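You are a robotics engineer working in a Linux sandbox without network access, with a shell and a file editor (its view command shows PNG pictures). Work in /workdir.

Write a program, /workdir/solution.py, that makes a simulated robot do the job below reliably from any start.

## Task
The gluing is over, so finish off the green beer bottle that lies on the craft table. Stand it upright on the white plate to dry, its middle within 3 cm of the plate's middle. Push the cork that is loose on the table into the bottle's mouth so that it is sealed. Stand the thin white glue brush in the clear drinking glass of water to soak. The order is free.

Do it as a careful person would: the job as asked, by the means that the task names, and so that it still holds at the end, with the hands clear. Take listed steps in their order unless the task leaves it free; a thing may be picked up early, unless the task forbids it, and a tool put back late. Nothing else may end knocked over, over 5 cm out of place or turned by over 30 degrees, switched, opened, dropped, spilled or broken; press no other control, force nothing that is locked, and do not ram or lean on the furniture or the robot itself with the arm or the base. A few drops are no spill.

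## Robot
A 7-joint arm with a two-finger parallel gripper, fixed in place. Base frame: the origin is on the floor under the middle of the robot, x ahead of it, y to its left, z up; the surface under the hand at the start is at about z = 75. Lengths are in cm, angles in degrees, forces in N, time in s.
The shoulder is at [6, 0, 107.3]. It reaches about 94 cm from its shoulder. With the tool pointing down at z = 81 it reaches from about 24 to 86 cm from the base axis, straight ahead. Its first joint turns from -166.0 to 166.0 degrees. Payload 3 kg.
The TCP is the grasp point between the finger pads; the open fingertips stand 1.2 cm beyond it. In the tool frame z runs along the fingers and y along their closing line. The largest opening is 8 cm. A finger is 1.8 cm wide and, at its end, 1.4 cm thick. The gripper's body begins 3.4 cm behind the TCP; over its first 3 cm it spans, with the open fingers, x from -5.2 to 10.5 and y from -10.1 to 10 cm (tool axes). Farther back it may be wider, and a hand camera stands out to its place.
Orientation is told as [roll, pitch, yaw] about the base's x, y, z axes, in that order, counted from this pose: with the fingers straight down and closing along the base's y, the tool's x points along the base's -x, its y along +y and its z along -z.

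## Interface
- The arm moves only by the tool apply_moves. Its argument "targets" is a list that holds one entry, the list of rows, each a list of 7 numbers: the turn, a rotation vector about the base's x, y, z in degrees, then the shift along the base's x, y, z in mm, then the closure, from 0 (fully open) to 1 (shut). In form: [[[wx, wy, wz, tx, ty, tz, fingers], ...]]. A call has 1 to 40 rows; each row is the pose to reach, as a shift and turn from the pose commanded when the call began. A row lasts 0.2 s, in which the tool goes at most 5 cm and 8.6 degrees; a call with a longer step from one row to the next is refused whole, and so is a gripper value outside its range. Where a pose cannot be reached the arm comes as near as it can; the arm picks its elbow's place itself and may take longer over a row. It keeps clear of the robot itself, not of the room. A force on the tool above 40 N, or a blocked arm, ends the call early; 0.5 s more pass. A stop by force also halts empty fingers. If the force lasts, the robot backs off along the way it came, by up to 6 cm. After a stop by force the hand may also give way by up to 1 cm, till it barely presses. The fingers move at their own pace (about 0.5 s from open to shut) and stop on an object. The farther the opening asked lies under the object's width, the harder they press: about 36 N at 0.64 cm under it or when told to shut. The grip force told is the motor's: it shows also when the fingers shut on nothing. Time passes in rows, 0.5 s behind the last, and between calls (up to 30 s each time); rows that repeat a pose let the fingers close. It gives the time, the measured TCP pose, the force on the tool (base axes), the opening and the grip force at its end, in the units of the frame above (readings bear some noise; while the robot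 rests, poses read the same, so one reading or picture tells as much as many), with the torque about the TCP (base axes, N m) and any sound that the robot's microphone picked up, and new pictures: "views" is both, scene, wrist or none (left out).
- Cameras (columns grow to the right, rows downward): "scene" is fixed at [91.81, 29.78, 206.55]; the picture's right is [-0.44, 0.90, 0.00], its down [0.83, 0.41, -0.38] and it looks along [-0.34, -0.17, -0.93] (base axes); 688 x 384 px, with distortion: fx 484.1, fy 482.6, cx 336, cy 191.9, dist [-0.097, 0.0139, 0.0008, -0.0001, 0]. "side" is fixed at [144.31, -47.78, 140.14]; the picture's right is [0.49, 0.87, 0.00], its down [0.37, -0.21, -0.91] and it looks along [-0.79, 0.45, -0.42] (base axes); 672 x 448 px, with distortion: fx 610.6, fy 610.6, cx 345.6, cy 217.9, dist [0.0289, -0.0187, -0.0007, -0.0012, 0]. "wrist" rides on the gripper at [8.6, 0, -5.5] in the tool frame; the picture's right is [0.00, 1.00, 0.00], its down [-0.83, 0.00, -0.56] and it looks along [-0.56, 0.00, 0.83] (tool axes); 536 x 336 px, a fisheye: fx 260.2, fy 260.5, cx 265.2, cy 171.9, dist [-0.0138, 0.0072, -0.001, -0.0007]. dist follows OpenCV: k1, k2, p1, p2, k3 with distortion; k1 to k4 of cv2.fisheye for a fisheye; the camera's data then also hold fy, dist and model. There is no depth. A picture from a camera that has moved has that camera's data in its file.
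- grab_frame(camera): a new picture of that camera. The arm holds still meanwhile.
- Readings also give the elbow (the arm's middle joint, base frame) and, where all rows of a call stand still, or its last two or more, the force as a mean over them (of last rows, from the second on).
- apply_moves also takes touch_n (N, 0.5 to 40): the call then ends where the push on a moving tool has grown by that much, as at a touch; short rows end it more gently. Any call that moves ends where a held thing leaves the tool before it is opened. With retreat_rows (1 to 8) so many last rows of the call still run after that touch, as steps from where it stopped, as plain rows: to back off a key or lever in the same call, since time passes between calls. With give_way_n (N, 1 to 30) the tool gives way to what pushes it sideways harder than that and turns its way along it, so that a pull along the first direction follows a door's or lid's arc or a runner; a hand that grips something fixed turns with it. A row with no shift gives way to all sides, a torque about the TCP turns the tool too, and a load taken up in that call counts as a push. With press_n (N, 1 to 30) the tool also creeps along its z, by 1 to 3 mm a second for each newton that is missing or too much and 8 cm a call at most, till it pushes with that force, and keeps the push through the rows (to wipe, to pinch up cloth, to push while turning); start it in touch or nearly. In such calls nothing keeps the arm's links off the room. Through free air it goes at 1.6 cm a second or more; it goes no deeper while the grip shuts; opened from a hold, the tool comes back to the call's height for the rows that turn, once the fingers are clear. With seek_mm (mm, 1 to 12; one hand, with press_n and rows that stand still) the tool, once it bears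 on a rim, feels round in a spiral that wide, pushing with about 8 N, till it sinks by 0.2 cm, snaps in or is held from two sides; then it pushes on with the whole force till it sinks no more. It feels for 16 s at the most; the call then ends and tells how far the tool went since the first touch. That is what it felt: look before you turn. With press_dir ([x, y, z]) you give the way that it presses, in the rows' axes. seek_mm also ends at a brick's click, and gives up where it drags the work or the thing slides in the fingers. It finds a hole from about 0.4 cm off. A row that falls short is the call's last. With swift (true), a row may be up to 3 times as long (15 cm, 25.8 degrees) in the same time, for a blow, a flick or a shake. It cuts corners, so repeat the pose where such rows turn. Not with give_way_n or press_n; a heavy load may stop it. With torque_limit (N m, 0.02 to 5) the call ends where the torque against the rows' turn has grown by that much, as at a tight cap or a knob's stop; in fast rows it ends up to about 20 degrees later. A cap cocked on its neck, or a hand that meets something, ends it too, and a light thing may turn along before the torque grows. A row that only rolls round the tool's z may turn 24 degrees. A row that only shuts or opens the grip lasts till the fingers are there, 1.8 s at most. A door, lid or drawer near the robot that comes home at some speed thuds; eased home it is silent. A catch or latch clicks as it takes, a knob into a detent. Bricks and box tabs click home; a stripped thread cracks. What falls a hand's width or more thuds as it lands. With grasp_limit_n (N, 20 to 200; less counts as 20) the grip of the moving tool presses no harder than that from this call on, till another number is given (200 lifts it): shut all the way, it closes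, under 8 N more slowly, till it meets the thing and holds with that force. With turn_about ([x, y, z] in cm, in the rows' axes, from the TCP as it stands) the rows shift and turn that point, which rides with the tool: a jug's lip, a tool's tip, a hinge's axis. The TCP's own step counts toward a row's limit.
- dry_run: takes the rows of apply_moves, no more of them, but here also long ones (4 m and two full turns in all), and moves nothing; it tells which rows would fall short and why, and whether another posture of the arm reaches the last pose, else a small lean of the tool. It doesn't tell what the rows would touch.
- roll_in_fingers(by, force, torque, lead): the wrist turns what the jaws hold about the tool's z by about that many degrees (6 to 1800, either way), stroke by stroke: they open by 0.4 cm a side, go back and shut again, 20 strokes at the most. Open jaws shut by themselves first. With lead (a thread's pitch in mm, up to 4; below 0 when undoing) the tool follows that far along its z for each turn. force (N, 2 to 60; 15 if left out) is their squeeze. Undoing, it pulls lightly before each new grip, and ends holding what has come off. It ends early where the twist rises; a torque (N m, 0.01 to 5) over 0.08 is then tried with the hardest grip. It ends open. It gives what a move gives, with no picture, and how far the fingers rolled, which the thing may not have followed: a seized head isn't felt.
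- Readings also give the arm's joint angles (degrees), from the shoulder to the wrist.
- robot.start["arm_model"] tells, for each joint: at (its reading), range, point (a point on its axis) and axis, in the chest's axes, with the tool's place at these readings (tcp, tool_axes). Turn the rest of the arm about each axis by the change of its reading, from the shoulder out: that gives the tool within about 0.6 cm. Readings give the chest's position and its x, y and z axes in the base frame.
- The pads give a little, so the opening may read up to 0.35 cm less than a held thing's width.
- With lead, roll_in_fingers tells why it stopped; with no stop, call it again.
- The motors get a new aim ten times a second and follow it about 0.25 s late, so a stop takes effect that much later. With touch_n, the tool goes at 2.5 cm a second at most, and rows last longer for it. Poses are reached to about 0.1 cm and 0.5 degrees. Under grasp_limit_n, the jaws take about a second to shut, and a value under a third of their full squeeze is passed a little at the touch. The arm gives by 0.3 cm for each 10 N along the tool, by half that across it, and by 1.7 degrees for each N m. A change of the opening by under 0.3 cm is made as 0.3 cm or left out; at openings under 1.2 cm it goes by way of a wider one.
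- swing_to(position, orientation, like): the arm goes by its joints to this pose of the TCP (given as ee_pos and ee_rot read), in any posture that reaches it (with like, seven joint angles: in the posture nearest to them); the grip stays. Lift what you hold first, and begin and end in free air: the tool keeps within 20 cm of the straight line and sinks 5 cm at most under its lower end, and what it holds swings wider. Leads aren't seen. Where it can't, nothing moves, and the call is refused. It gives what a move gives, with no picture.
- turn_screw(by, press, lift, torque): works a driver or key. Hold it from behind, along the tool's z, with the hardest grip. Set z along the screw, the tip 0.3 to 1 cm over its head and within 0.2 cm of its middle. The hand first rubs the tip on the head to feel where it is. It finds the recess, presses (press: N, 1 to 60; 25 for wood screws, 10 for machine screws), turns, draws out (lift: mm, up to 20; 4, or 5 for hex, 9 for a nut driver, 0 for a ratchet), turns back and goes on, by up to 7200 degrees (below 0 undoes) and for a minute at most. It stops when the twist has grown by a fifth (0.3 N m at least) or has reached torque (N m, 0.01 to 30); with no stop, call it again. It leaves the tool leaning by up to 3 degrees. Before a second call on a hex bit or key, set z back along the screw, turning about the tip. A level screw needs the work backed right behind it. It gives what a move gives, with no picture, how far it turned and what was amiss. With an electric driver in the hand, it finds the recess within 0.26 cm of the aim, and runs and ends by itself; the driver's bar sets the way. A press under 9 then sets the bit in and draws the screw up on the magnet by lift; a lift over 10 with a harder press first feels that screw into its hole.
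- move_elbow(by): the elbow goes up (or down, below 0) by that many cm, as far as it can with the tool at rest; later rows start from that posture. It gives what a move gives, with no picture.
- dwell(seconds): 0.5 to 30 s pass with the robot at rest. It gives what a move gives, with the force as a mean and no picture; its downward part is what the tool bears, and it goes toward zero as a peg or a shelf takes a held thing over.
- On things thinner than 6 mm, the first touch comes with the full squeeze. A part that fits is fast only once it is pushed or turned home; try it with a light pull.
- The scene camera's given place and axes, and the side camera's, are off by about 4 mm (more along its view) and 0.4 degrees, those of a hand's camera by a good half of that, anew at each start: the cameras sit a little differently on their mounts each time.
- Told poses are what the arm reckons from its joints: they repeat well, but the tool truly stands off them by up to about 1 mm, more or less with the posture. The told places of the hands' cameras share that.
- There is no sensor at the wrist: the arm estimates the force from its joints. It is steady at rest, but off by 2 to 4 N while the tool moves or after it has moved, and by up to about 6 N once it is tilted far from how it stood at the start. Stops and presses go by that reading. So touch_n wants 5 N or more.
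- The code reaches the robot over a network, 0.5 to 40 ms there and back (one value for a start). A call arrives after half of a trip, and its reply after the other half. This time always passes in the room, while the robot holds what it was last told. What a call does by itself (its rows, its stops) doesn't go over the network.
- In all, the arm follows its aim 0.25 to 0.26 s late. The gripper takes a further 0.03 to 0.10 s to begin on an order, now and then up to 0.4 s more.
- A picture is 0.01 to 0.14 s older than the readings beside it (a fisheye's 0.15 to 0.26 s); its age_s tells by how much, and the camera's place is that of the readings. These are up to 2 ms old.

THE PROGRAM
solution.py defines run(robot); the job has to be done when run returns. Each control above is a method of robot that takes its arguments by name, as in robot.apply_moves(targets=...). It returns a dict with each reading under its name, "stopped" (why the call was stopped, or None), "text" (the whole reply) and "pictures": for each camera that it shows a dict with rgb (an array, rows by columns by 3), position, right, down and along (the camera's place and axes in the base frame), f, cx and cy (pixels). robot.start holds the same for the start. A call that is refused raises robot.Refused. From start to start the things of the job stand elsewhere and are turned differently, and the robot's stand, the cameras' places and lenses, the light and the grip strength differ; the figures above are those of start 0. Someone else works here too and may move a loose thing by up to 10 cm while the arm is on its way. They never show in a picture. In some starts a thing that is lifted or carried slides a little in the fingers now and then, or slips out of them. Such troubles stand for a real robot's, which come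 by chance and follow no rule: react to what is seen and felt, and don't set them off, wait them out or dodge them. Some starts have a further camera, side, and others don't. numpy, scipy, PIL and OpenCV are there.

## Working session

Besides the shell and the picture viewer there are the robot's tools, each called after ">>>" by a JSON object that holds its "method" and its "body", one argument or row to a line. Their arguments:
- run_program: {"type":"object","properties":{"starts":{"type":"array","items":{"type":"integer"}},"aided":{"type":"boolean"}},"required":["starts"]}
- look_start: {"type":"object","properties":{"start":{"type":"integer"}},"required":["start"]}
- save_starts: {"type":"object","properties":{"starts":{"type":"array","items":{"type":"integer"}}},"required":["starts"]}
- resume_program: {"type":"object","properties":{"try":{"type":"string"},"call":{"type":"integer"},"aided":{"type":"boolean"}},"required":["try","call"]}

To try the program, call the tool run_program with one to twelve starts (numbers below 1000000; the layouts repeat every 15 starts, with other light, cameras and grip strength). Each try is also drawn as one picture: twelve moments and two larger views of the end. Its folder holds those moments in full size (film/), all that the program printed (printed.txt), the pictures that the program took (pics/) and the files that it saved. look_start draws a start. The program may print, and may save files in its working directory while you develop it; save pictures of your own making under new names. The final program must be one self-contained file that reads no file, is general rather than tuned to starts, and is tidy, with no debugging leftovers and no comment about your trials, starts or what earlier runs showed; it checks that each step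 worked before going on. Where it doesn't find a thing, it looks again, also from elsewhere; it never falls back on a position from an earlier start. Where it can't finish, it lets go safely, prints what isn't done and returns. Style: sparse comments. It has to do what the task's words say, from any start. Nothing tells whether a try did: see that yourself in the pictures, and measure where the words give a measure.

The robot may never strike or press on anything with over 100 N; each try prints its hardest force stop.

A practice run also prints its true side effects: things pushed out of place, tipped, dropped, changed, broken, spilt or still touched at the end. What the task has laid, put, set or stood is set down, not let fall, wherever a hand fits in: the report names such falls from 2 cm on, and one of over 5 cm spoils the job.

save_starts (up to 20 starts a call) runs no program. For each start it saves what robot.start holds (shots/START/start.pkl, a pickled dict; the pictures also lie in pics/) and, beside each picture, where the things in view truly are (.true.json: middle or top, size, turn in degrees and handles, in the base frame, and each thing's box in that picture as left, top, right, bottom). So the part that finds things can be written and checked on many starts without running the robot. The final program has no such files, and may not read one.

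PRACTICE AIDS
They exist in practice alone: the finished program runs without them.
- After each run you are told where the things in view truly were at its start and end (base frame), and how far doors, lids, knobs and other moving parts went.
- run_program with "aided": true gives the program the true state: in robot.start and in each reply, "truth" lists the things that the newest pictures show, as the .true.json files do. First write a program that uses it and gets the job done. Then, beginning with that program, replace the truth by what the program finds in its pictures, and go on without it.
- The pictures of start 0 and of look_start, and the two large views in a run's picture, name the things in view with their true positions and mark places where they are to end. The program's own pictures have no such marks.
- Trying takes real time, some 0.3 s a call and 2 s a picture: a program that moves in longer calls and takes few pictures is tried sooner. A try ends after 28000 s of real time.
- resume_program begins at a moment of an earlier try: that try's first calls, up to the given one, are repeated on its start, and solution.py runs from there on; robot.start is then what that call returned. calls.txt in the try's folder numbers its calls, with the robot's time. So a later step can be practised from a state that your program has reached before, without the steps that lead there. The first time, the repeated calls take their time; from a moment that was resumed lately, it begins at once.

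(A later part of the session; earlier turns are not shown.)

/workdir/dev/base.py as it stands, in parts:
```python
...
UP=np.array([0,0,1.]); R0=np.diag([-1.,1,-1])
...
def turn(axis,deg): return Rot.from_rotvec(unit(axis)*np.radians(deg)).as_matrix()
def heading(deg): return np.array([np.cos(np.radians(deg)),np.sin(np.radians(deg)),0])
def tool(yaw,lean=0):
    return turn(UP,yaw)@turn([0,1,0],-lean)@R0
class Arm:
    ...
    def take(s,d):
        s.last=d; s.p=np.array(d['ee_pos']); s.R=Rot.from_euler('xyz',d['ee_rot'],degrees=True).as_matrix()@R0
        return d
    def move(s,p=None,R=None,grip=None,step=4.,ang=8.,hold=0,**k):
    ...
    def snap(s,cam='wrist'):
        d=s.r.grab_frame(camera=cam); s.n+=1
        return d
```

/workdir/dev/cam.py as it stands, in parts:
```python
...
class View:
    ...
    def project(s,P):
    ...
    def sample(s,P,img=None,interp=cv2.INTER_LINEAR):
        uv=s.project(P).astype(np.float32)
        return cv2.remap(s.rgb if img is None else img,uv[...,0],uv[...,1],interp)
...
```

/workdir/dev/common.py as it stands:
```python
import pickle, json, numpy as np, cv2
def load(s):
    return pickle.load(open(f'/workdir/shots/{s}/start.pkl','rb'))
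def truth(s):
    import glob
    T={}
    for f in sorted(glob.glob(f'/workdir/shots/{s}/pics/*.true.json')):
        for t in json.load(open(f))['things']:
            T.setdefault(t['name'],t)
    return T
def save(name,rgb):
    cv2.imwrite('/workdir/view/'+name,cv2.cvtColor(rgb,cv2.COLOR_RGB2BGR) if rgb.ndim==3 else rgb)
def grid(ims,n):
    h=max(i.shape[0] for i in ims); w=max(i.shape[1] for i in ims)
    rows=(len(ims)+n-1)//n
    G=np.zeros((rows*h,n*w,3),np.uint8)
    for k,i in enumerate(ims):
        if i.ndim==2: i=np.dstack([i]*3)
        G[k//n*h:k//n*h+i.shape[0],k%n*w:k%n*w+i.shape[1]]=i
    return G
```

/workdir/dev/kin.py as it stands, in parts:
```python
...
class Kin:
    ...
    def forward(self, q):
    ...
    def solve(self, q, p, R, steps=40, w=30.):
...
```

View /workdir/view/m.png

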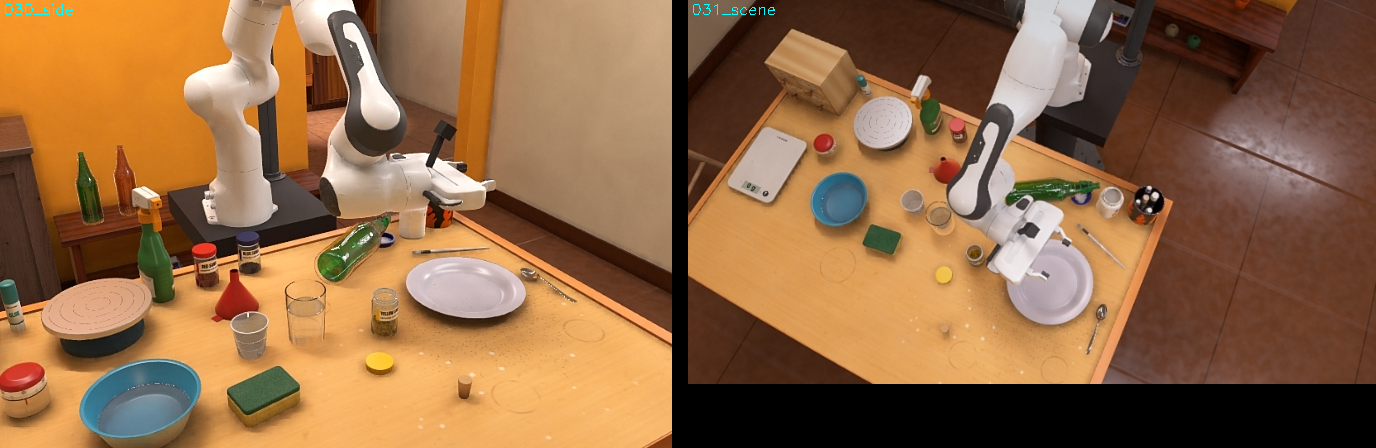

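```bash
cd /workdir/dev; cat > t1.py <<'E'
from common import *
from base import *
from kin import *
from cam import *
K=Kin(load(0))
q=np.radians([20.1, -23.8, 1.6, 154.6, 0.8, 49.2, 78.8])
e=heading(122); y=np.cross(e,UP); R=tool(-58)
for i in range(1,19):
    q,ok=K.solve(q,np.array([41.4,14,100]),turn(y,5*i)@R,5)
print(np.degrees(q).round(1),[17.8, 16.1, -25.8, 132.3, 58.0, 114.9, 23.3])
R=turn(y,90)@R
for i in range(1,9):
    q,ok=K.solve(q,np.array([41.4,14,100])+i/8*np.array([23,10,0]),turn(UP,-5*i)@R,5)
print(np.degrees(q).round(1),[24.3, 25.8, -21.3, 118.6, 105.8, 89.0, 38.0])
HAND=np.array([(0,y,-5.4,2.1) for y in np.linspace(-8.2,8.2,8)]+[(0,y,-8,3) for y in np.linspace(-7.2,7.2,6)]+
 [(-3.5,0,-5.8,2.6),(9.2,0,-6.4,2.2),(5.5,0,-8.2,1.3),(0,-7,-12.5,2.8),(0,7,-11.5,2.2)]+[(0,0,z,4.8) for z in(-13.5,-17,-20.7,-24.7)])
FORE=np.array([(-38,0,6),(-32,0,6),(-26,0,6),(-21,2,5.5),(-16,6,4.3),(-11,8,4),(-6,8.5,4.5),(0,8,5.3),(0,4,5),(0,0,5)])
def spheres(q,w=8):
    tcp,T,P,A=[x[0] for x in K.forward(q)]
    H=np.r_[HAND,[(0,s*(w/2+a),b,c) for s in(-1,1) for a,b,c in[(.7,.3,1),(1.6,-2,1.3)]]]
    out=[np.c_[tcp+H[:,:3]@T.T,H[:,3]],np.c_[P[5]+FORE[:,:1]*A[4]+FORE[:,1:2]*A[5],FORE[:,2]]]
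    out.append([[*(P[3]+k*A[3]),6] for k in(-5.5,0,5.5)]+[[*(P[1]+k*A[2]),6.5] for k in(8,15,22,28)]+[[*((P[5]+tcp-20.7*T[:,2])/2),5.3]]+[[*(P[1]+k*A[1]),6.5] for k in(-7,0,7)])
    return np.vstack(out)
ims=[]
for run,f,q in[('003','030_side',[24.3, 25.8, -21.3, 118.6, 105.8, 89.0, 38.0]),('003','031_scene',[24.3, 25.8, -21.3, 118.6, 105.8, 89.0, 38.0]),('002','018_side',[-2.6, 13.3, 18.5, 157.4, -23.8, 10.8, 96.9]),(6,'scene',None)]:
    if q is None: p=load(run)['pictures'][f]; q=load(run)['joint angles']
    else:
        p=json.load(open(f'../runs/{run}_start0/pics/{f}.json')); p['rgb']=cv2.imread(f'../runs/{run}_start0/pics/{f}.png')[...,::-1].copy()
    v=View(p); im=v.rgb.copy(); m=np.zeros(im.shape[:2],np.uint8)
    for s in spheres(np.radians(q)):
        u=v.project(s[:3]); cv2.circle(m,tuple((u*8).astype(int)),int(8*s[3]*v.f[0]/((s[:3]-v.pos)@v.R[2])),1,-1,shift=3)
    cv2.drawContours(im,cv2.findContours(m,cv2.RETR_LIST,1)[0],-1,(0,0,255),1)
    ims.append(im)
save('m.png',grid(ims,2))
E
python3 t1.py
```

```text
[[ 19.8  16.4 -28.  132.4  58.3 115.5  23. ]] [17.8, 16.1, -25.8, 132.3, 58.0, 114.9, 23.3]
[[ 24.6  26.1 -21.7 118.5 105.9  89.5  38. ]] [24.3, 25.8, -21.3, 118.6, 105.8, 89.0, 38.0]
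```

View /workdir/view/m.png

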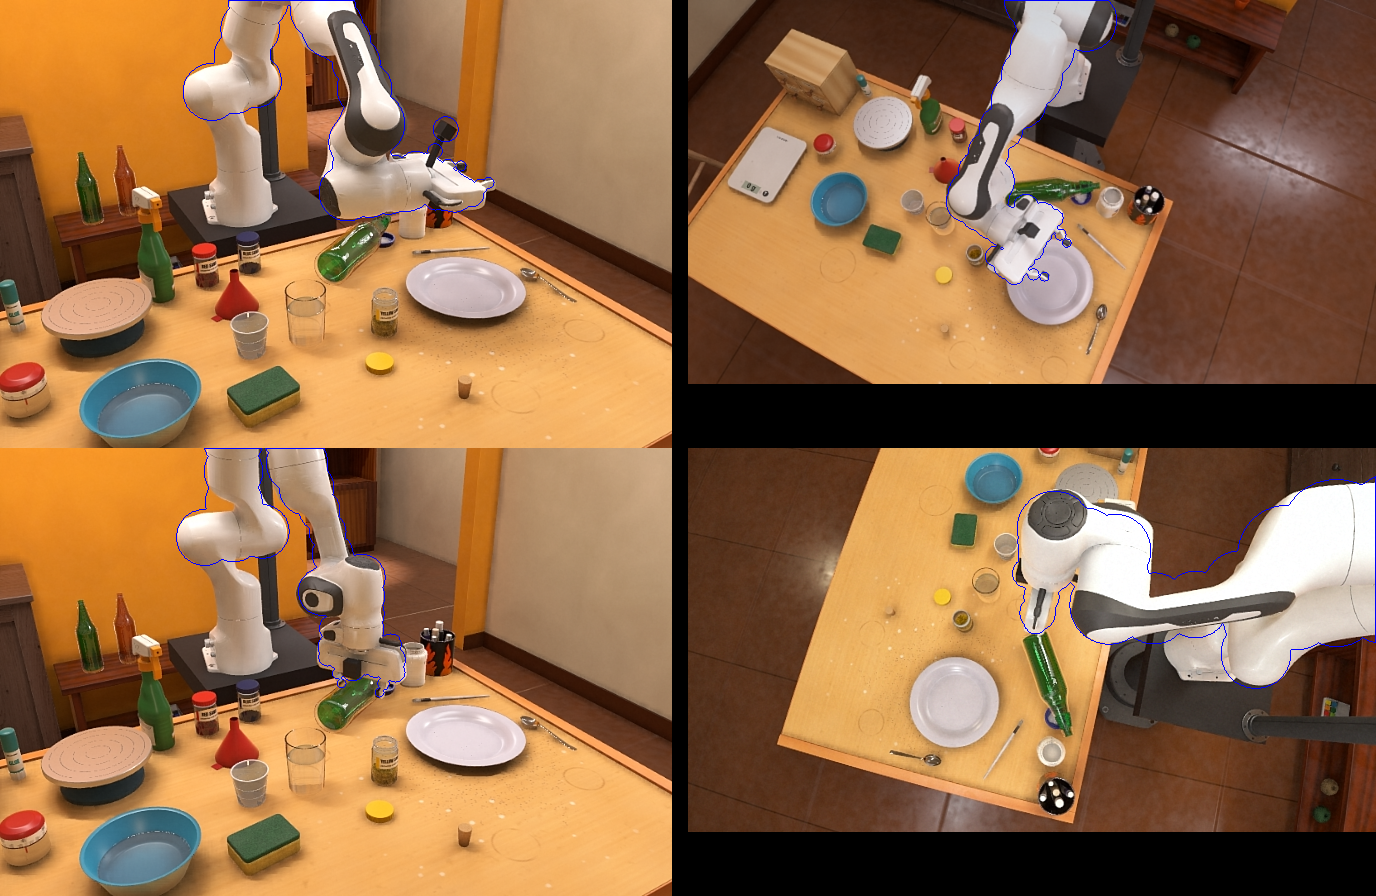

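```bash
cd /workdir/dev; sed -i "s/        print('move',p.round(2).*/        if s.verbose or d['stopped']: print('move',p.round(2),'->',d['ee_pos'],'F',d['ft_force'],'op',d['opening'],d['grip_force'],(d['stopped'] or '')[:70])/; s/s.n=0/s.n=0; s.verbose=False/" base.py
cat > e3.py <<'E'
def run(robot):
    a=Arm(robot)
    def tr(name,cam='wrist'):
        d=a.snap(cam); t=[t for t in d['truth'] if t['name']==name]
        print('  ',a.last['time'],a.p,a.last['opening'],a.last['ft_force'],[{k:v for k,v in x.items() if k in('centre','yaw','tilt','foot_top_z')} for x in t]); return np.array(t[0]['centre'])
    c=np.array([49.3,33.1,75.4]); d=heading(-110)
    g=c-4.5*d+[0,0,1.15]
    a.move([50,10,105],tool(30,0)); a.move(g+[0,0,8],tool(70,-25),grip=.7); tr('glue brush')
    a.move(g+[0,0,1.2]); a.move(g-[0,0,.6],step=.2,touch_n=6); a.move(a.p+[0,0,.2]); tr('glue brush')
    a.move(grip=1,hold=2); tr('glue brush')
    a.move(a.p+[0,0,6]); tr('glue brush')
    tip=a.R.T@(c+9.15*d+[0,0,6]-a.p)
    a.move([52,20,102],tool(30,43)); tr('glue brush')
    R=tool(0,43)
    a.move(np.array([60.7,-9.6,87])-R@tip,R); tr('glue brush')
    a.move(np.array([60.7,-9.6,76.4])-R@tip,R,step=1); tr('glue brush');tr('glue brush','side')
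    a.move(grip=.7,hold=3); tr('glue brush')
    a.move(a.p-6*R[:,2]); tr('glue brush')
    a.move([50,0,105],tool(0,0),grip=0); tr('glue brush')
    b=np.array([41.4,14,78.7]); e=heading(122); g=b+1.5*e+[0,0,.6]
    a.move(g+[0,0,8],tool(-58)); a.move(g,step=.5,touch_n=8); a.move(grip=1,hold=3)
    a.move(g+[0,0,8],step=2); tr('beer bottle')
    a.move(g+[0,0,16],tool(-58,-45),step=2,ang=5); tr('beer bottle')
    a.move(g+[0,0,18],tool(-58,-90),step=2,ang=5); tr('beer bottle')
    a.move([64.3,23.8,95],tool(-120,-90),step=2,ang=5); tr('beer bottle'); tr('beer bottle','side')
    a.move([64.3,23.8,92],step=1)
    a.move([64.3,23.8,88],step=.3,touch_n=8); tr('beer bottle','side')
    a.move(a.p+[0,0,.1]); a.move(grip=0,hold=3); tr('beer bottle')
    a.move(a.p-7*a.R[:,2],step=1); a.move(a.p+[0,0,22]); b=tr('beer bottle')
    a.move([60,10,112],tool(-40,-20));a.move([70,5,105],tool(3,22))
    a.move([86,5,84]); tr('bottle cork')
    a.move([88,5,81],grip=.5); tr('bottle cork')
    a.move([88,5,78],step=1); tr('bottle cork')
    a.move(grip=1,hold=3); tr('bottle cork')
    a.move([88,5,81]); a.move([70,5,110]); tr('bottle cork')
    a.move([b[0],b[1],110],tool(22,22)); tr('bottle cork')
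    a.move([b[0],b[1],107]); c=tr('bottle cork')
    a.move(a.p+[*(b-c)[:2],-.5]); tr('bottle cork'); 
    a.verbose=True
    for i in range(7):
        a.move(a.p+[0,0,-.3],step=.15,hold=2); tr('bottle cork')
        if a.last['ft_force'][2]>15: break
    a.move(grip=.5,hold=3); tr('bottle cork'); tr('beer bottle','side')
    a.move(a.p+[0,0,3]); a.move([b[0],b[1],a.p[2]],tool(22,0),grip=1); c=tr('bottle cork')
    a.move([b[0],b[1],c[2]+3.0])
    for i in range(12):
        a.move(a.p+[0,0,-.3],step=.15,hold=2); tr('bottle cork'); print([l for l in a.last['text'].split('\n') if 'sound' in l or 'heard' in l])
        if a.last['ft_force'][2]>28: break
    a.move(a.p+[0,0,4]); tr('bottle cork'); tr('beer bottle','side')
E
cat base.py e3.py > ../solution.py
```

```text
(no output)
```

>>> {"method": "run_program", "body": {
  "starts": [0],
  "aided": true
}}

```text
start 0: the program ran to its end; ended at 94 s after 102 calls; force stops 0; side effects: none; picture: runs/004_start0/film.png
truly, at the start (base frame, cm): beer bottle middle [41.4, 14.0, 78.7], turned -148.0 degrees; plate top [64.6, 24.3, 75.3], turned 90.0 degrees; glue brush middle [49.3, 33.1, 75.4], turned -110.0 degrees; rinsing glass middle [62.7, -9.6, 80.0], turned 19.0 degrees; small spray bottle trigger middle [39.0, -28.0, 93.0], turned to -0.0 degrees (shut 0.0, open 20.0); red sand jar lid middle [35.8, -19.0, 82.6], turned 87.0 degrees; blue sand jar lid middle [35.0, -9.5, 82.6], turned 78.0 degrees; small spray bottle middle [36.0, -28.5, 86.2], turned -170.0 degrees; funnel middle [47.7, -17.6, 79.1], turned -70.0 degrees; red sand jar middle [35.8, -19.0, 78.9], turned 87.0 degrees; blue sand jar middle [35.0, -9.5, 78.9], turned 78.0 degrees; mixing cup middle [61.5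, -19.5, 78.0], turned 90.0 degrees; banding wheel plate middle [43.5, -40.5, 80.5], turned to -0.0 degrees (shut 0.0, open 360.0); yellow sand jar middle [67.5, 3.5, 78.9], turned 82.0 degrees
truly, at the end (base frame, cm): beer bottle middle [65.4, 26.0, 89.3], turned 163.0 degrees; plate top [64.6, 24.3, 75.3], turned 90.0 degrees; glue brush middle [64.6, -9.6, 83.6], turned 180.0 degrees; rinsing glass middle [62.7, -9.6, 80.0], turned 19.0 degrees; bottle cork middle [65.4, 26.0, 102.9], turned 107.0 degrees; plate middle [64.6, 24.3, 76.1], turned 90.0 degrees; teaspoon middle [71.0, 40.5, 75.7], turned -176.0 degrees; yellow sand jar middle [67.5, 3.5, 78.9], turned 82.0 degrees; pink paint tube cap middle [36.5, 37.2, 84.5], turned 37.0 degrees; white paint tube cap middle [37.5, 40.8, 84.6], turned 108.0 degrees; paint bottle cap middle [35.0, 38.7, 85.0], turned 60.0 degrees; glue jar middle [37.8, 30.3, 79.7], turned 90.0 degrees; paint bottle cap middle [33.9, 40.6, 86.2], turned 110.0 degrees; pink paint tube middle [36.2, 37.6, 80.0], turned 37.0 degrees; white paint tube middle [37.0, 40.7, 80.1], turned 108.0 degrees; glue jar lid middle [38.0, 22.0, 75.6], turned 88.0 degrees
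truly, parts that move: small spray bottle trigger turns from 0 (shut) to 20 (open) degrees: -0 at the start, -0 to -0 on the way, -0 at the end; banding wheel plate turns from 0 (shut) to 360 (open) degrees: -0 at the start, -0 to -0 on the way, -0 at the end; paper drawer slides from 0 (shut) to 320 (open) mm: 0 at the start, 0 to 0 on the way, 0 at the end
'centre': [65.4, 26.0, 89.3], 'yaw': 163.0, 'tilt': 0, 'foot_top_z': [75.4, 103.2]}]
move [ 65.54  25.96 107.65] -> [65.56, 25.97, 107.37] F [-0.7, 0.4, -2.2] op 3.98 0.0 
move [ 65.4   26.   107.37] -> [65.33, 25.92, 107.39] F [0.2, -2.1, -0.7] op 0.0 28.0 
   82.6 [ 65.33  25.92 107.39] 0.0 [0.2, -2.1, -0.7] [{'centre': [65.4, 26.0, 103.0], 'yaw': 107.0, 'tilt': 0, 'foot_top_z': [101.4, 104.6]}]
move [ 65.4  26.  106. ] -> [65.47, 26.04, 106.02] F [-1.7, -2.4, 0.3] op 0.0 27.8 
move [ 65.47  26.04 105.72] -> [65.43, 26.04, 105.78] F [-0.8, -2.2, 2.9] op 0.0 28.4 
   84.7 [ 65.43  26.04 105.78] 0.0 [-0.8, -2.2, 2.9] [{'centre': [65.4, 26.0, 103.0], 'yaw': 107.0, 'tilt': 0, 'foot_top_z': [101.4, 104.6]}]
[]
move [ 65.43  26.04 105.48] -> [65.45, 26.06, 105.7] F [-0.5, -2.6, 7.2] op 0.0 28.0 
   86.1 [ 65.45  26.06 105.7 ] 0.0 [-0.5, -2.6, 7.2] [{'centre': [65.4, 26.0, 102.9], 'yaw': 107.0, 'tilt': 0, 'foot_top_z': [101.3, 104.5]}]
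['heard: snap']
move [ 65.45  26.06 105.4 ] -> [65.49, 26.07, 105.7] F [-1.2, -2.8, 11.5] op 0.0 27.6 
   87.4 [ 65.49  26.07 105.7 ] 0.0 [-1.2, -2.8, 11.5] [{'centre': [65.4, 26.0, 102.9], 'yaw': 107.0, 'tilt': 0, 'foot_top_z': [101.3, 104.5]}]
[]
move [ 65.49  26.07 105.4 ] -> [65.5, 26.08, 105.69] F [-1.3, -3.0, 15.3] op 0.0 28.1 
   88.8 [ 65.5   26.08 105.69] 0.0 [-1.3, -3.0, 15.3] [{'centre': [65.5, 26.1, 102.9], 'yaw': 107.0, 'tilt': 0, 'foot_top_z': [101.3, 104.5]}]
[]
move [ 65.5   26.08 105.39] -> [65.48, 26.07, 105.68] F [-0.4, -2.4, 20.3] op 0.0 27.7 
   90.1 [ 65.48  26.07 105.68] 0.0 [-0.4, -2.4, 20.3] [{'centre': [65.4, 26.1, 102.9], 'yaw': 107.0, 'tilt': 0, 'foot_top_z': [101.3, 104.5]}]
[]
move [ 65.48  26.07 105.38] -> [65.5, 26.09, 105.68] F [-1.1, -2.8, 25.4] op 0.0 28.5 
   91.5 [ 65.5   26.09 105.68] 0.0 [-1.1, -2.8, 25.4] [{'centre': [65.5, 26.1, 102.9], 'yaw': 107.0, 'tilt': 0, 'foot_top_z': [101.3, 104.5]}]
[]
move [ 65.5   26.09 105.38] -> [65.54, 26.11, 105.67] F [-1.9, -3.3, 29.9] op 0.0 28.3 
   92.8 [ 65.54  26.11 105.67] 0.0 [-1.9, -3.3, 29.9] [{'centre': [65.5, 26.1, 102.8], 'yaw': 107.0, 'tilt': 0, 'foot_top_z': [101.2, 104.5]}]
[]
move [ 65.54  26.11 109.67] -> [65.38, 26.05, 107.85] F [-0.6, -1.7, -1.1] op 0.0 28.4 
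   93.7 [ 65.38  26.05 107.85] 0.0 [-0.6, -1.7, -1.1] [{'centre': [65.4, 26.0, 102.9], 'yaw': 107.0, 'tilt': 0, 'foot_top_z': [101.3, 104.5]}]
   93.7 [ 65.38  26.05 107.85] 0.0 [-0.6, -1.7, -1.1] [{'centre': [65.4, 26.0, 89.3], 'yaw': 163.0, 'tilt': 0, 'foot_top_z': [75.4, 103.2]}]
```

```bash
cd /workdir/runs/004*; sed -e "s/'centre': //; s/'foot_top_z': //; s/'//g" printed.txt | head -48
```

```text
   5.2 [50.75 37.38 84.5 ] 2.37 [-0.9, -1.0, 1.4] [{[49.3, 33.1, 75.4], yaw: -110.0, tilt: 1, [74.8, 76.0]}]
move [50.84 37.33 75.95] -> [50.87, 37.35, 76.47] F [1.2, -3.3, 1.7] op 2.37 0.1 stopped in row 10: the force on the tool changed by as much as was ask
   10.0 [50.87 37.35 76.7 ] 2.37 [1.5, -1.9, 0.1] [{[49.3, 33.1, 75.4], yaw: -110.0, tilt: 1, [74.8, 76.0]}]
   11.4 [50.86 37.35 76.69] 0.44 [1.7, -2.0, 0.0] [{[49.3, 33.1, 75.4], yaw: -110.0, tilt: 1, [74.8, 76.0]}]
   12.3 [50.84 37.29 82.65] 0.44 [-1.0, -1.5, 0.0] [{[49.3, 33.1, 81.3], yaw: -110.0, tilt: 1, [80.8, 81.9]}]
   15.3 [ 52.06  19.95 101.99] 0.44 [-2.7, -1.8, -1.1] [{[51.7, 19.7, 97.4], yaw: -148.0, tilt: 67, [88.8, 105.9]}]
   17.9 [ 64.64  -9.52 100.09] 0.44 [-1.5, 0.1, -1.8] [{[64.2, -9.4, 95.4], yaw: -180.0, tilt: 67, [86.8, 104.0]}]
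   20.8 [64.72 -9.45 89.54] 0.44 [0.5, -0.1, -1.0] [{[64.2, -9.4, 84.8], yaw: -179.0, tilt: 66, [76.3, 93.4]}]
   20.8 [64.72 -9.45 89.54] 0.44 [0.5, -0.1, -1.0] [{[64.2, -9.4, 84.9], yaw: -179.0, tilt: 66, [76.3, 93.4]}]
   22.3 [64.73 -9.51 89.52] 2.44 [0.8, 0.5, -0.9] [{[64.6, -9.6, 83.6], yaw: 180.0, tilt: 61, [75.5, 91.8]}]
   23.3 [60.66 -9.44 93.81] 2.44 [-1.2, -1.4, -2.3] [{[64.6, -9.6, 83.6], yaw: 180.0, tilt: 61, [75.5, 91.8]}]
   25.7 [ 4.9920e+01 -9.0000e-02  1.0515e+02] 7.98 [-1.4, 1.1, -1.2] [{[64.6, -9.6, 83.6], yaw: 180.0, tilt: 61, [75.5, 91.8]}]
   34.6 [40.55 15.31 87.3 ] 7.5 [1.5, -1.1, -7.7] [{[41.4, 14.0, 86.5], yaw: -146.0, tilt: 83, [80.3, 92.7]}]
   37.0 [40.65 15.22 95.31] 7.5 [-2.2, 0.1, -4.0] [{[40.9, 14.7, 93.6], yaw: -139.0, tilt: 39, [79.9, 107.3]}]
   39.6 [40.69 15.27 97.23] 7.5 [-1.7, -3.4, -6.9] [{[40.2, 15.9, 95.6], yaw: -136.0, tilt: 7, [81.3, 110.0]}]
   42.9 [64.21 23.8  95.02] 7.5 [-2.2, -1.5, -5.6] [{[64.5, 24.6, 93.4], yaw: 162.0, tilt: 7, [79.0, 107.7]}]
   42.9 [64.21 23.8  95.02] 7.5 [-2.2, -1.5, -5.6] [{[64.5, 24.6, 93.4], yaw: 162.0, tilt: 7, [79.0, 107.7]}]
move [64.3 23.8 88. ] -> [64.37, 23.85, 91.22] F [-1.3, -3.0, -6.3] op 7.5 36.3 stopped in row 6: the force on the tool changed by as much as was aske
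   45.9 [64.37 23.85 91.22] 7.5 [-1.3, -3.0, -6.3] [{[64.7, 24.6, 89.6], yaw: 162.0, tilt: 7, [75.3, 103.9]}]
   48.2 [64.32 23.81 91.31] 8.0 [-2.4, -2.8, -3.7] [{[65.4, 26.0, 89.3], yaw: 163.0, tilt: 0, [75.4, 103.2]}]
   51.9 [ 60.86  17.74 113.35] 8.0 [-3.1, -2.6, -2.2] [{[65.4, 26.0, 89.3], yaw: 163.0, tilt: 0, [75.4, 103.2]}]
   59.2 [86.    5.05 83.9 ] 8.0 [-0.8, 0.9, -0.9] [{[88.0, 5.0, 76.6], yaw: 90.0, tilt: 0, [75.0, 78.2]}]
   60.1 [87.95  4.99 81.03] 4.0 [-0.9, -1.3, -1.4] [{[88.0, 5.0, 76.6], yaw: 90.0, tilt: 0, [75.0, 78.2]}]
   61.5 [88.11  4.96 78.06] 4.0 [-1.2, 0.6, -0.9] [{[88.0, 5.0, 76.6], yaw: 90.0, tilt: 0, [75.0, 78.2]}]
   63.0 [88.09  4.95 78.04] 2.0 [-1.2, 0.3, -1.0] [{[88.0, 5.0, 76.6], yaw: 90.0, tilt: 1, [75.0, 78.2]}]
   66.1 [ 70.     4.92 110.07] 2.0 [0.4, -0.3, -1.0] [{[69.9, 5.0, 108.7], yaw: 90.0, tilt: 1, [107.0, 110.3]}]
   67.8 [ 65.43  26.09 110.1 ] 2.0 [-1.3, -2.0, -1.3] [{[65.4, 26.1, 108.7], yaw: 109.0, tilt: 1, [107.1, 110.3]}]
   68.6 [ 65.42  25.98 107.02] 2.0 [-1.7, -0.9, -1.9] [{[65.3, 26.0, 105.6], yaw: 109.0, tilt: 1, [103.9, 107.2]}]
   69.3 [ 65.5   26.02 106.48] 2.0 [-1.4, 0.5, -0.7] [{[65.4, 26.0, 105.1], yaw: 109.0, tilt: 0, [103.4, 106.7]}]
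move [ 65.5   26.02 106.18] -> [65.53, 25.94, 106.18] F [-1.1, -0.4, 0.5] op 2.0 35.8 
   70.7 [ 65.53  25.94 106.18] 2.0 [-1.1, -0.4, 0.5] [{[65.4, 26.0, 104.8], yaw: 109.0, tilt: 0, [103.2, 106.4]}]
move [ 65.53  25.94 105.88] -> [65.54, 25.95, 105.83] F [-1.5, -1.0, 1.4] op 2.0 35.8 
   72.0 [ 65.54  25.95 105.83] 2.0 [-1.5, -1.0, 1.4] [{[65.4, 26.0, 104.4], yaw: 109.0, tilt: 0, [102.8, 106.0]}]
move [ 65.54  25.95 105.53] -> [65.53, 25.95, 105.6] F [-0.8, -1.4, 1.6] op 2.0 35.9 
   73.4 [ 65.53  25.95 105.6 ] 2.0 [-0.8, -1.4, 1.6] [{[65.4, 26.0, 104.2], yaw: 109.0, tilt: 0, [102.6, 105.8]}]
move [ 65.53  25.95 105.3 ] -> [65.56, 25.97, 105.31] F [-0.6, -0.2, 2.3] op 2.0 35.4 
   74.7 [ 65.56  25.97 105.31] 2.0 [-0.6, -0.2, 2.3] [{[65.5, 26.0, 103.9], yaw: 109.0, tilt: 0, [102.3, 105.5]}]
move [ 65.56  25.97 105.01] -> [65.55, 25.95, 104.94] F [-0.1, -0.4, 1.4] op 2.0 36.1 
   76.0 [ 65.55  25.95 104.94] 2.0 [-0.1, -0.4, 1.4] [{[65.5, 26.0, 103.5], yaw: 109.0, tilt: 0, [101.9, 105.1]}]
move [ 65.55  25.95 104.64] -> [65.52, 25.96, 104.71] F [-0.1, 0.3, 1.0] op 2.0 36.1 
   77.4 [ 65.52  25.96 104.71] 2.0 [-0.1, 0.3, 1.0] [{[65.4, 26.0, 103.3], yaw: 109.0, tilt: 0, [101.7, 104.9]}]
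move [ 65.52  25.96 104.41] -> [65.54, 25.96, 104.64] F [-1.0, 0.2, 5.3] op 2.0 36.1 
   78.8 [ 65.54  25.96 104.64] 2.0 [-1.0, 0.2, 5.3] [{[65.5, 26.0, 103.2], yaw: 109.0, tilt: 1, [101.6, 104.8]}]
move [ 65.54  25.96 104.64] -> [65.54, 25.96, 104.65] F [-0.1, 0.1, 0.4] op 3.98 0.1 
   80.7 [ 65.54  25.96 104.65] 3.98 [-0.1, 0.1, 0.4] [{[65.4, 26.0, 103.0], yaw: 107.0, tilt: 0, [101.4, 104.6]}]
   80.7 [ 65.54  25.96 104.65] 3.98 [-0.1, 0.1, 0.4] [{[65.4, 26.0, 89.3], yaw: 163.0, tilt: 0, [75.4, 103.2]}]
move [ 65.54  25.96 107.65] -> [65.56, 25.97, 107.37] F [-0.7, 0.4, -2.2] op 3.98 0.0 
move [ 65.4   26.   107.37] -> [65.33, 25.92, 107.39] F [0.2, -2.1, -0.7] op 0.0 28.0 
```

```bash
cd /workdir/runs/004*; ls pics | grep png | tr '\n' ' '; cd ../../dev; python3 - <<'E'
from common import *
import glob
fs=sorted(glob.glob('../runs/004*/pics/*wrist.png'))
sel=[1,4,6,9,13,15,17,18,19,20,21,23,24,25,26,33,34,35]
ims=[]
for i in [1,4,6,9,14,17,19,21,22,23,25,33]:
    im=cv2.imread(fs[i])[...,::-1].copy(); cv2.putText(im,fs[i][-13:-4],(3,14),0,.5,(0,255,255),1); ims.append(im)
save('m.png',grid(ims,3))
E
```

```text
000_scene.png 000_side.png 000_wrist.png 004_wrist.png 008_wrist.png 011_wrist.png 013_wrist.png 015_wrist.png 018_wrist.png 020_wrist.png 021_side.png 023_wrist.png 026_wrist.png 028_wrist.png 034_wrist.png 037_wrist.png 039_wrist.png 042_wrist.png 043_side.png 046_side.png 050_wrist.png 053_wrist.png 058_wrist.png 061_wrist.png 063_wrist.png 065_wrist.png 069_wrist.png 071_wrist.png 073_wrist.png 075_wrist.png 077_wrist.png 080_wrist.png 082_wrist.png 084_wrist.png 086_wrist.png 089_wrist.png 091_wrist.png 093_wrist.png 094_side.png 098_wrist.png 101_wrist.png 103_wrist.png 105_wrist.png 108_wrist.png 110_wrist.png 112_wrist.png 114_wrist.png 116_wrist.png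 117_side.png 
```

View /workdir/view/m.png

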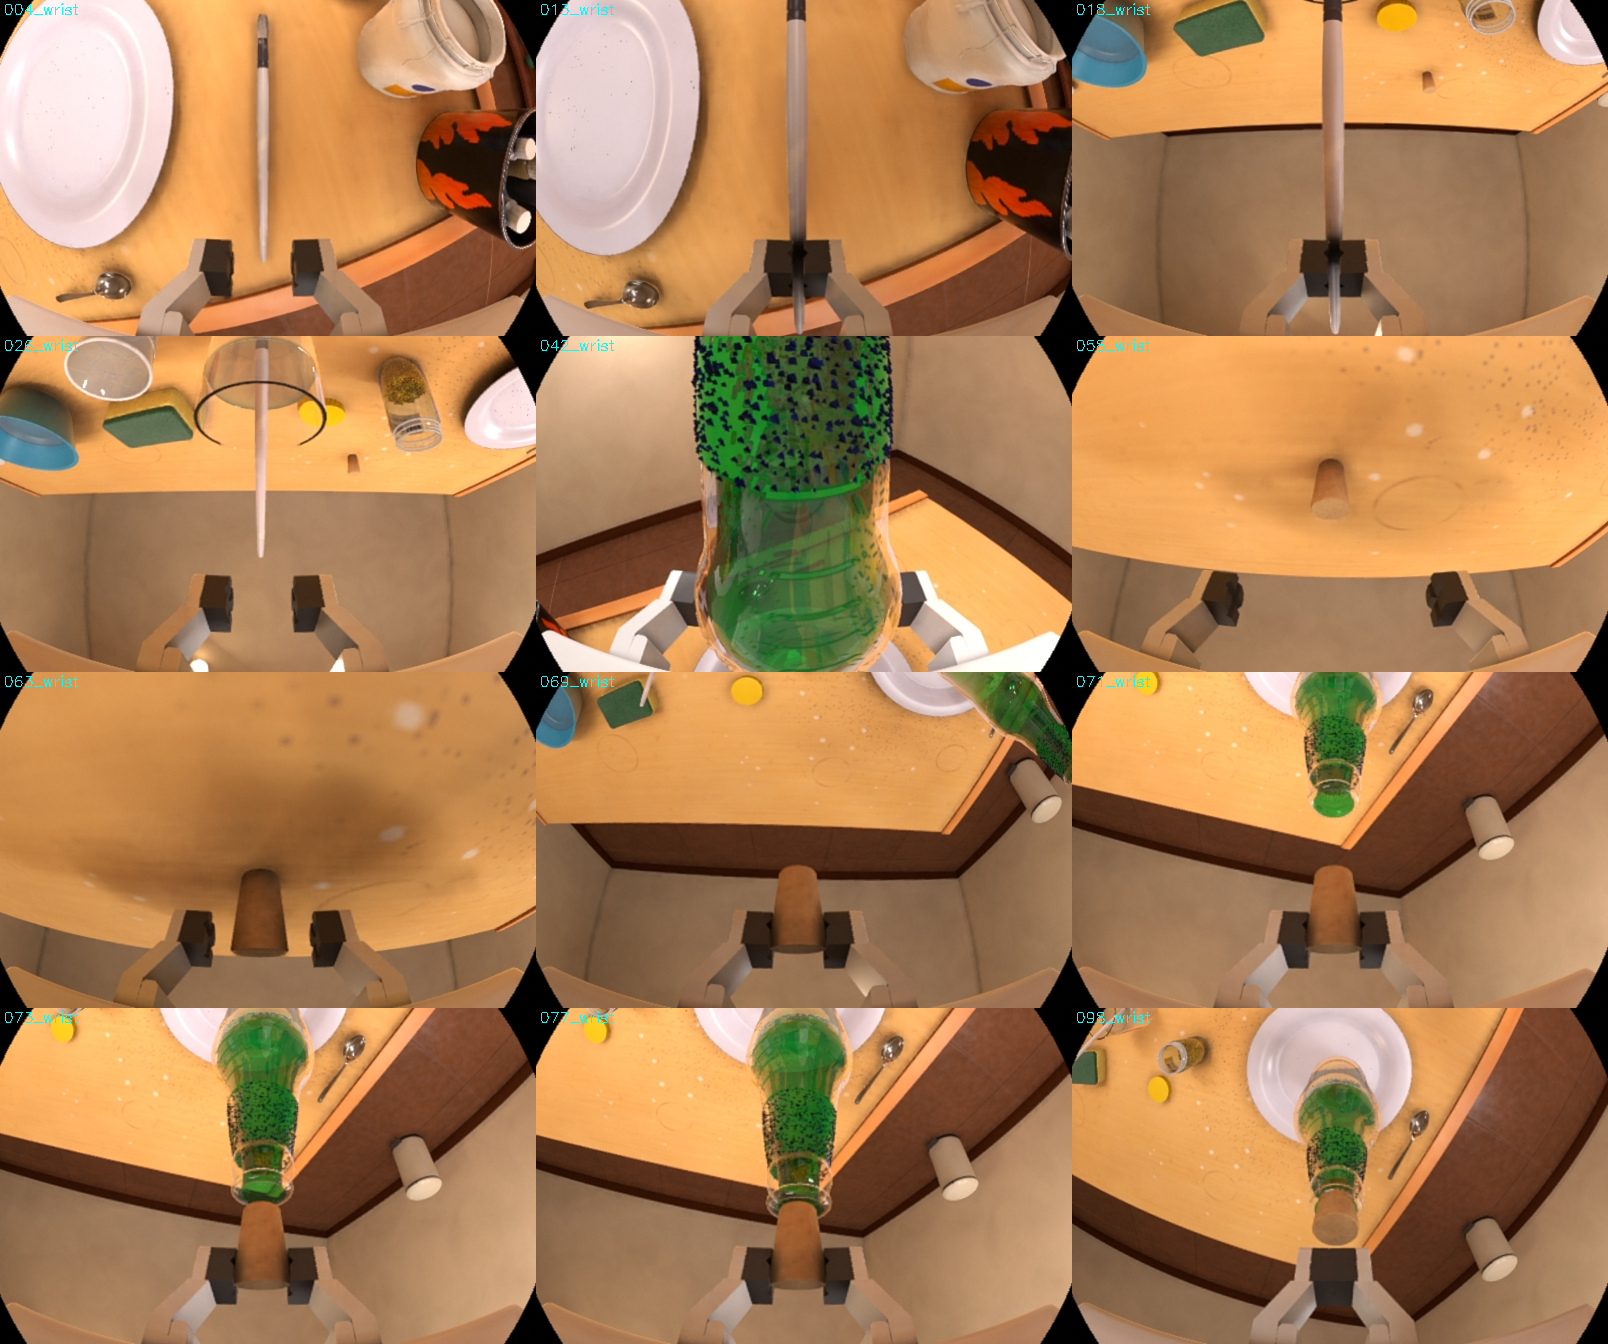

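```bash
mkdir -p /workdir/src; cd /workdir/src; cat > 10_geom.py <<'E'
"""Soak the glue brush, stand the beer bottle on the plate and cork it. Lengths in cm."""
from collections import namedtuple

import cv2
import numpy as np
from scipy import ndimage, optimize
from scipy.spatial.transform import Rotation

TABLE = 75.0
UP = np.array([0.0, 0.0, 1.0])
SHOULDER = np.array([6.0, 0.0, 107.3])
FINGERS_DOWN = np.diag([-1.0, 1.0, -1.0])
WIDE_OPEN = 8.0


class Setback(Exception):
    """A step did not work out; the program looks again and retries."""


# ---------------------------------------------------------------- geometry

class Pose(namedtuple("Pose", "p R")):
    def shifted(self, by):
        return Pose(self.p + by, self.R)

    def backed(self, by):
        return self.shifted(-by * self.R[:, 2])


def unit(v):
    v = np.asarray(v, float)
    return v / (np.linalg.norm(v, axis=-1, keepdims=True) + 1e-12)


def turn(axis, degrees):
    return Rotation.from_rotvec(unit(axis) * np.radians(degrees)).as_matrix()


def heading(degrees):
    a = np.radians(degrees)
    return np.stack([np.cos(a), np.sin(a), 0 * a], -1)


def azimuth(v):
    return np.degrees(np.arctan2(v[..., 1], v[..., 0]))


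def bearing(p):
    return azimuth(p - SHOULDER)


def angle_between(a, b):
    return np.degrees(np.arccos(np.clip(unit(a) @ unit(b), -1, 1)))


def level_gap(a, b):
    return np.linalg.norm((a - b)[..., :2], axis=-1)


def at_height(p, z):
    return np.array([p[0], p[1], z])


def hand(yaw, lean=0.0):
    """Tool axes with the fingers leaning toward yaw; the camera trails behind them."""
    return turn(UP, yaw) @ turn([0, 1, 0], -lean) @ FINGERS_DOWN


def between(a, b, step, degrees):
    """Evenly spaced poses after a, up to b."""
    spin = Rotation.from_matrix(b.R @ a.R.T).as_rotvec()
    n = int(np.ceil(max(np.linalg.norm(b.p - a.p) / step, np.degrees(np.linalg.norm(spin)) / degrees, 1)))
    return [Pose(a.p + (b.p - a.p) * t, Rotation.from_rotvec(spin * t).as_matrix() @ a.R)
            for t in np.arange(1, n + 1) / n]


E
cat > 20_kin.py <<'E'
# ---------------------------------------------------------------- the arm's shape

class Kinematics:
    # Balls round the hand (tool x, y, z, radius) and the forearm (along it, sideways, radius).
    HAND = np.array([(0, y, -5.4, 2.1) for y in np.linspace(-8.2, 8.2, 8)]
                    + [(0, y, -8, 3) for y in np.linspace(-7.2, 7.2, 6)]
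                    + [(0, 0, z, 4.8) for z in (-13.5, -17, -20.7, -24.7)]
                    + [(-3.5, 0, -5.8, 2.6), (9.2, 0, -6.4, 2.2), (5.5, 0, -8.2, 1.3),
                       (0, -7, -12.5, 2.8), (0, 7, -11.5, 2.2)])
    FOREARM = np.array([(0, 0, 5), (0, 4, 5), (0, 8, 5.3), (-6, 8.5, 4.5), (-11, 8, 4), (-16, 6, 4.3),
                        (-21, 2, 5.5), (-26, 0, 6), (-32, 0, 6), (-38, 0, 6)])

    def __init__(self, start):
        model = start["arm_model"]
        chest, frame = np.array(start["chest position"]), np.array(start["chest axes"])
        self.zero = np.radians(model["at"])
        self.low, self.high = np.radians(model["range"]).T
        self.points = np.array(model["point"]) @ frame + chest
        self.axes = unit(np.array(model["axis"]) @ frame)
        self.tcp = np.array(model["tcp"]) @ frame + chest
        self.tool = Rotation.from_matrix((np.array(model["tool_axes"]) @ frame).T).as_matrix()
        self.skews = [np.cross(np.eye(3), a) for a in self.axes]

    def forward(self, q):
        """TCP, tool axes, joint points and joint axes for each row of q."""
        q = (np.atleast_2d(q) - self.zero)[..., None, None]
        R, t = np.tile(np.eye(3), (len(q), 1, 1)), np.zeros((len(q), 3))
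        points, axes = [], []
        for i, K in enumerate(self.skews):
            points.append(R @ self.points[i] + t)
            axes.append(R @ self.axes[i])
            R = R @ (np.eye(3) + np.sin(q[:, i]) * K + (1 - np.cos(q[:, i])) * (K @ K))
            t = points[-1] - R @ self.points[i]
        return R @ self.tcp + t, R @ self.tool, np.stack(points, 1), np.stack(axes, 1)

    def solve(self, q, p, R, steps):
        """Least joint motion from each row of q to its pose, and which rows got there."""
        for i in range(steps + 1):
            tcp, tool, points, axes = self.forward(q)
            error = np.c_[(p - tcp) / 30, Rotation.from_matrix(R @ tool.transpose(0, 2, 1)).as_rotvec()]
            size = np.linalg.norm(error, axis=1)
            if i == steps or size.max() < 1e-4:
                return q, size < 3e-3
            J = np.concatenate([np.cross(axes, tcp[:, None] - points) / 30, axes], 2)
            dq = (J @ np.linalg.solve(J.transpose(0, 2, 1) @ J + 1e-3 * np.eye(6), error[..., None]))[..., 0]
            dq /= np.maximum(1, np.abs(dq).max(1, keepdims=True) / 0.4)
            q = np.clip(q + dq, self.low, self.high)

    def balls(self, q, extra):
        """Centres and radii of balls that cover the extra ones (tool frame) and the arm."""
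        tcp, tool, points, axes = self.forward(q)
        local = np.r_[extra, self.HAND]
        wrist, elbow = points[:, 5:6], points[:, 3:4]
        centres = [tcp[:, None] + local[:, :3] @ tool.transpose(0, 2, 1),
                   (wrist + (tcp - 20.7 * tool[:, :, 2])[:, None]) / 2,
                   wrist + self.FOREARM[:, :2] @ axes[:, 4:6],
                   elbow + np.array([[-6.0], [0.0], [6.0]]) * axes[:, 3:4]]
        return np.concatenate(centres, 1), np.r_[local[:, 3], 5.3, self.FOREARM[:, 2], 6.5, 6.5, 6.5]

    def strain(self, q):
        """A cost for postures near a joint's end, nearly stretched, folded or leaning back."""
        slack = np.degrees(np.minimum(q - self.low, self.high - q))
        d = np.degrees(q)
        over = np.c_[16 - slack, 45 - d[:, 3], d[:, 5] - 135, -40 - d[:, 1], (np.abs(d[:, 2]) - 50) / 4]
        return (np.maximum(over, 0) ** 2).sum(1) / 64


def finger_balls(opening):
    return np.array([(0, side * (opening / 2 + out), z, r) for side in (-1, 1)
                     for out, z, r in ((0.7, 0.2, 1.0), (1.6, -2, 1.3))])


E
cd ../dev; cat > e4.py <<'E'
def run(robot):
    a=Arm(robot); K=Kin(robot.start); out=[]
    T={t['name']:t for t in robot.start['truth']}
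    v=View(robot.start['pictures']['scene'])
    ang=np.arange(-150,150,2.); P=np.array([6,0,75])+np.array([[heading(x)*r for x in ang] for r in np.arange(35,90,3.)])
    c=v.sample(P).astype(float); m=(c[...,1]>110)&(c[...,2]<.7*c[...,1])&(c[...,0]>c[...,1])
    b=np.broadcast_to(ang,m.shape)[m]; lo,hi=np.percentile(b,[8,92]); print(lo,hi)
    def snap(cam):
        d=a.snap(cam); out.append(dict(cam=cam,pic=d['pictures'][cam],truth=d['truth'],q=a.last['joint angles'],p=a.p,R=a.R,opening=a.last['opening']))
    def swing(b,r,z,lean):
        p=np.array([6,0,z])+heading(b)*r; R=tool(b,lean)
        q,ok=K.solve(np.radians([b,0,0,120,0,60,0]),p,R)
        a.take(robot.swing_to(position=p.tolist(),orientation=Rot.from_matrix(R@R0).as_euler('xyz',degrees=True).tolist(),like=np.degrees(q[0]).tolist()))
        snap('wrist')
    bs=np.linspace(lo,hi,4)
    for i,b in enumerate(bs):
        swing(b,38,108,0)
        if i in(0,3): snap('scene')
    for b in bs[::-1]: swing(b,62,108,-22)
    if 'side' in robot.start['pictures']: snap('side')
    pickle.dump(dict(views=out,start={k:v for k,v in robot.start.items() if k!='pictures'}),open('survey.pkl','wb'))
E
cat base.py kin.py cam.py e4.py > ../solution.py
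```

```text
(no output)
```

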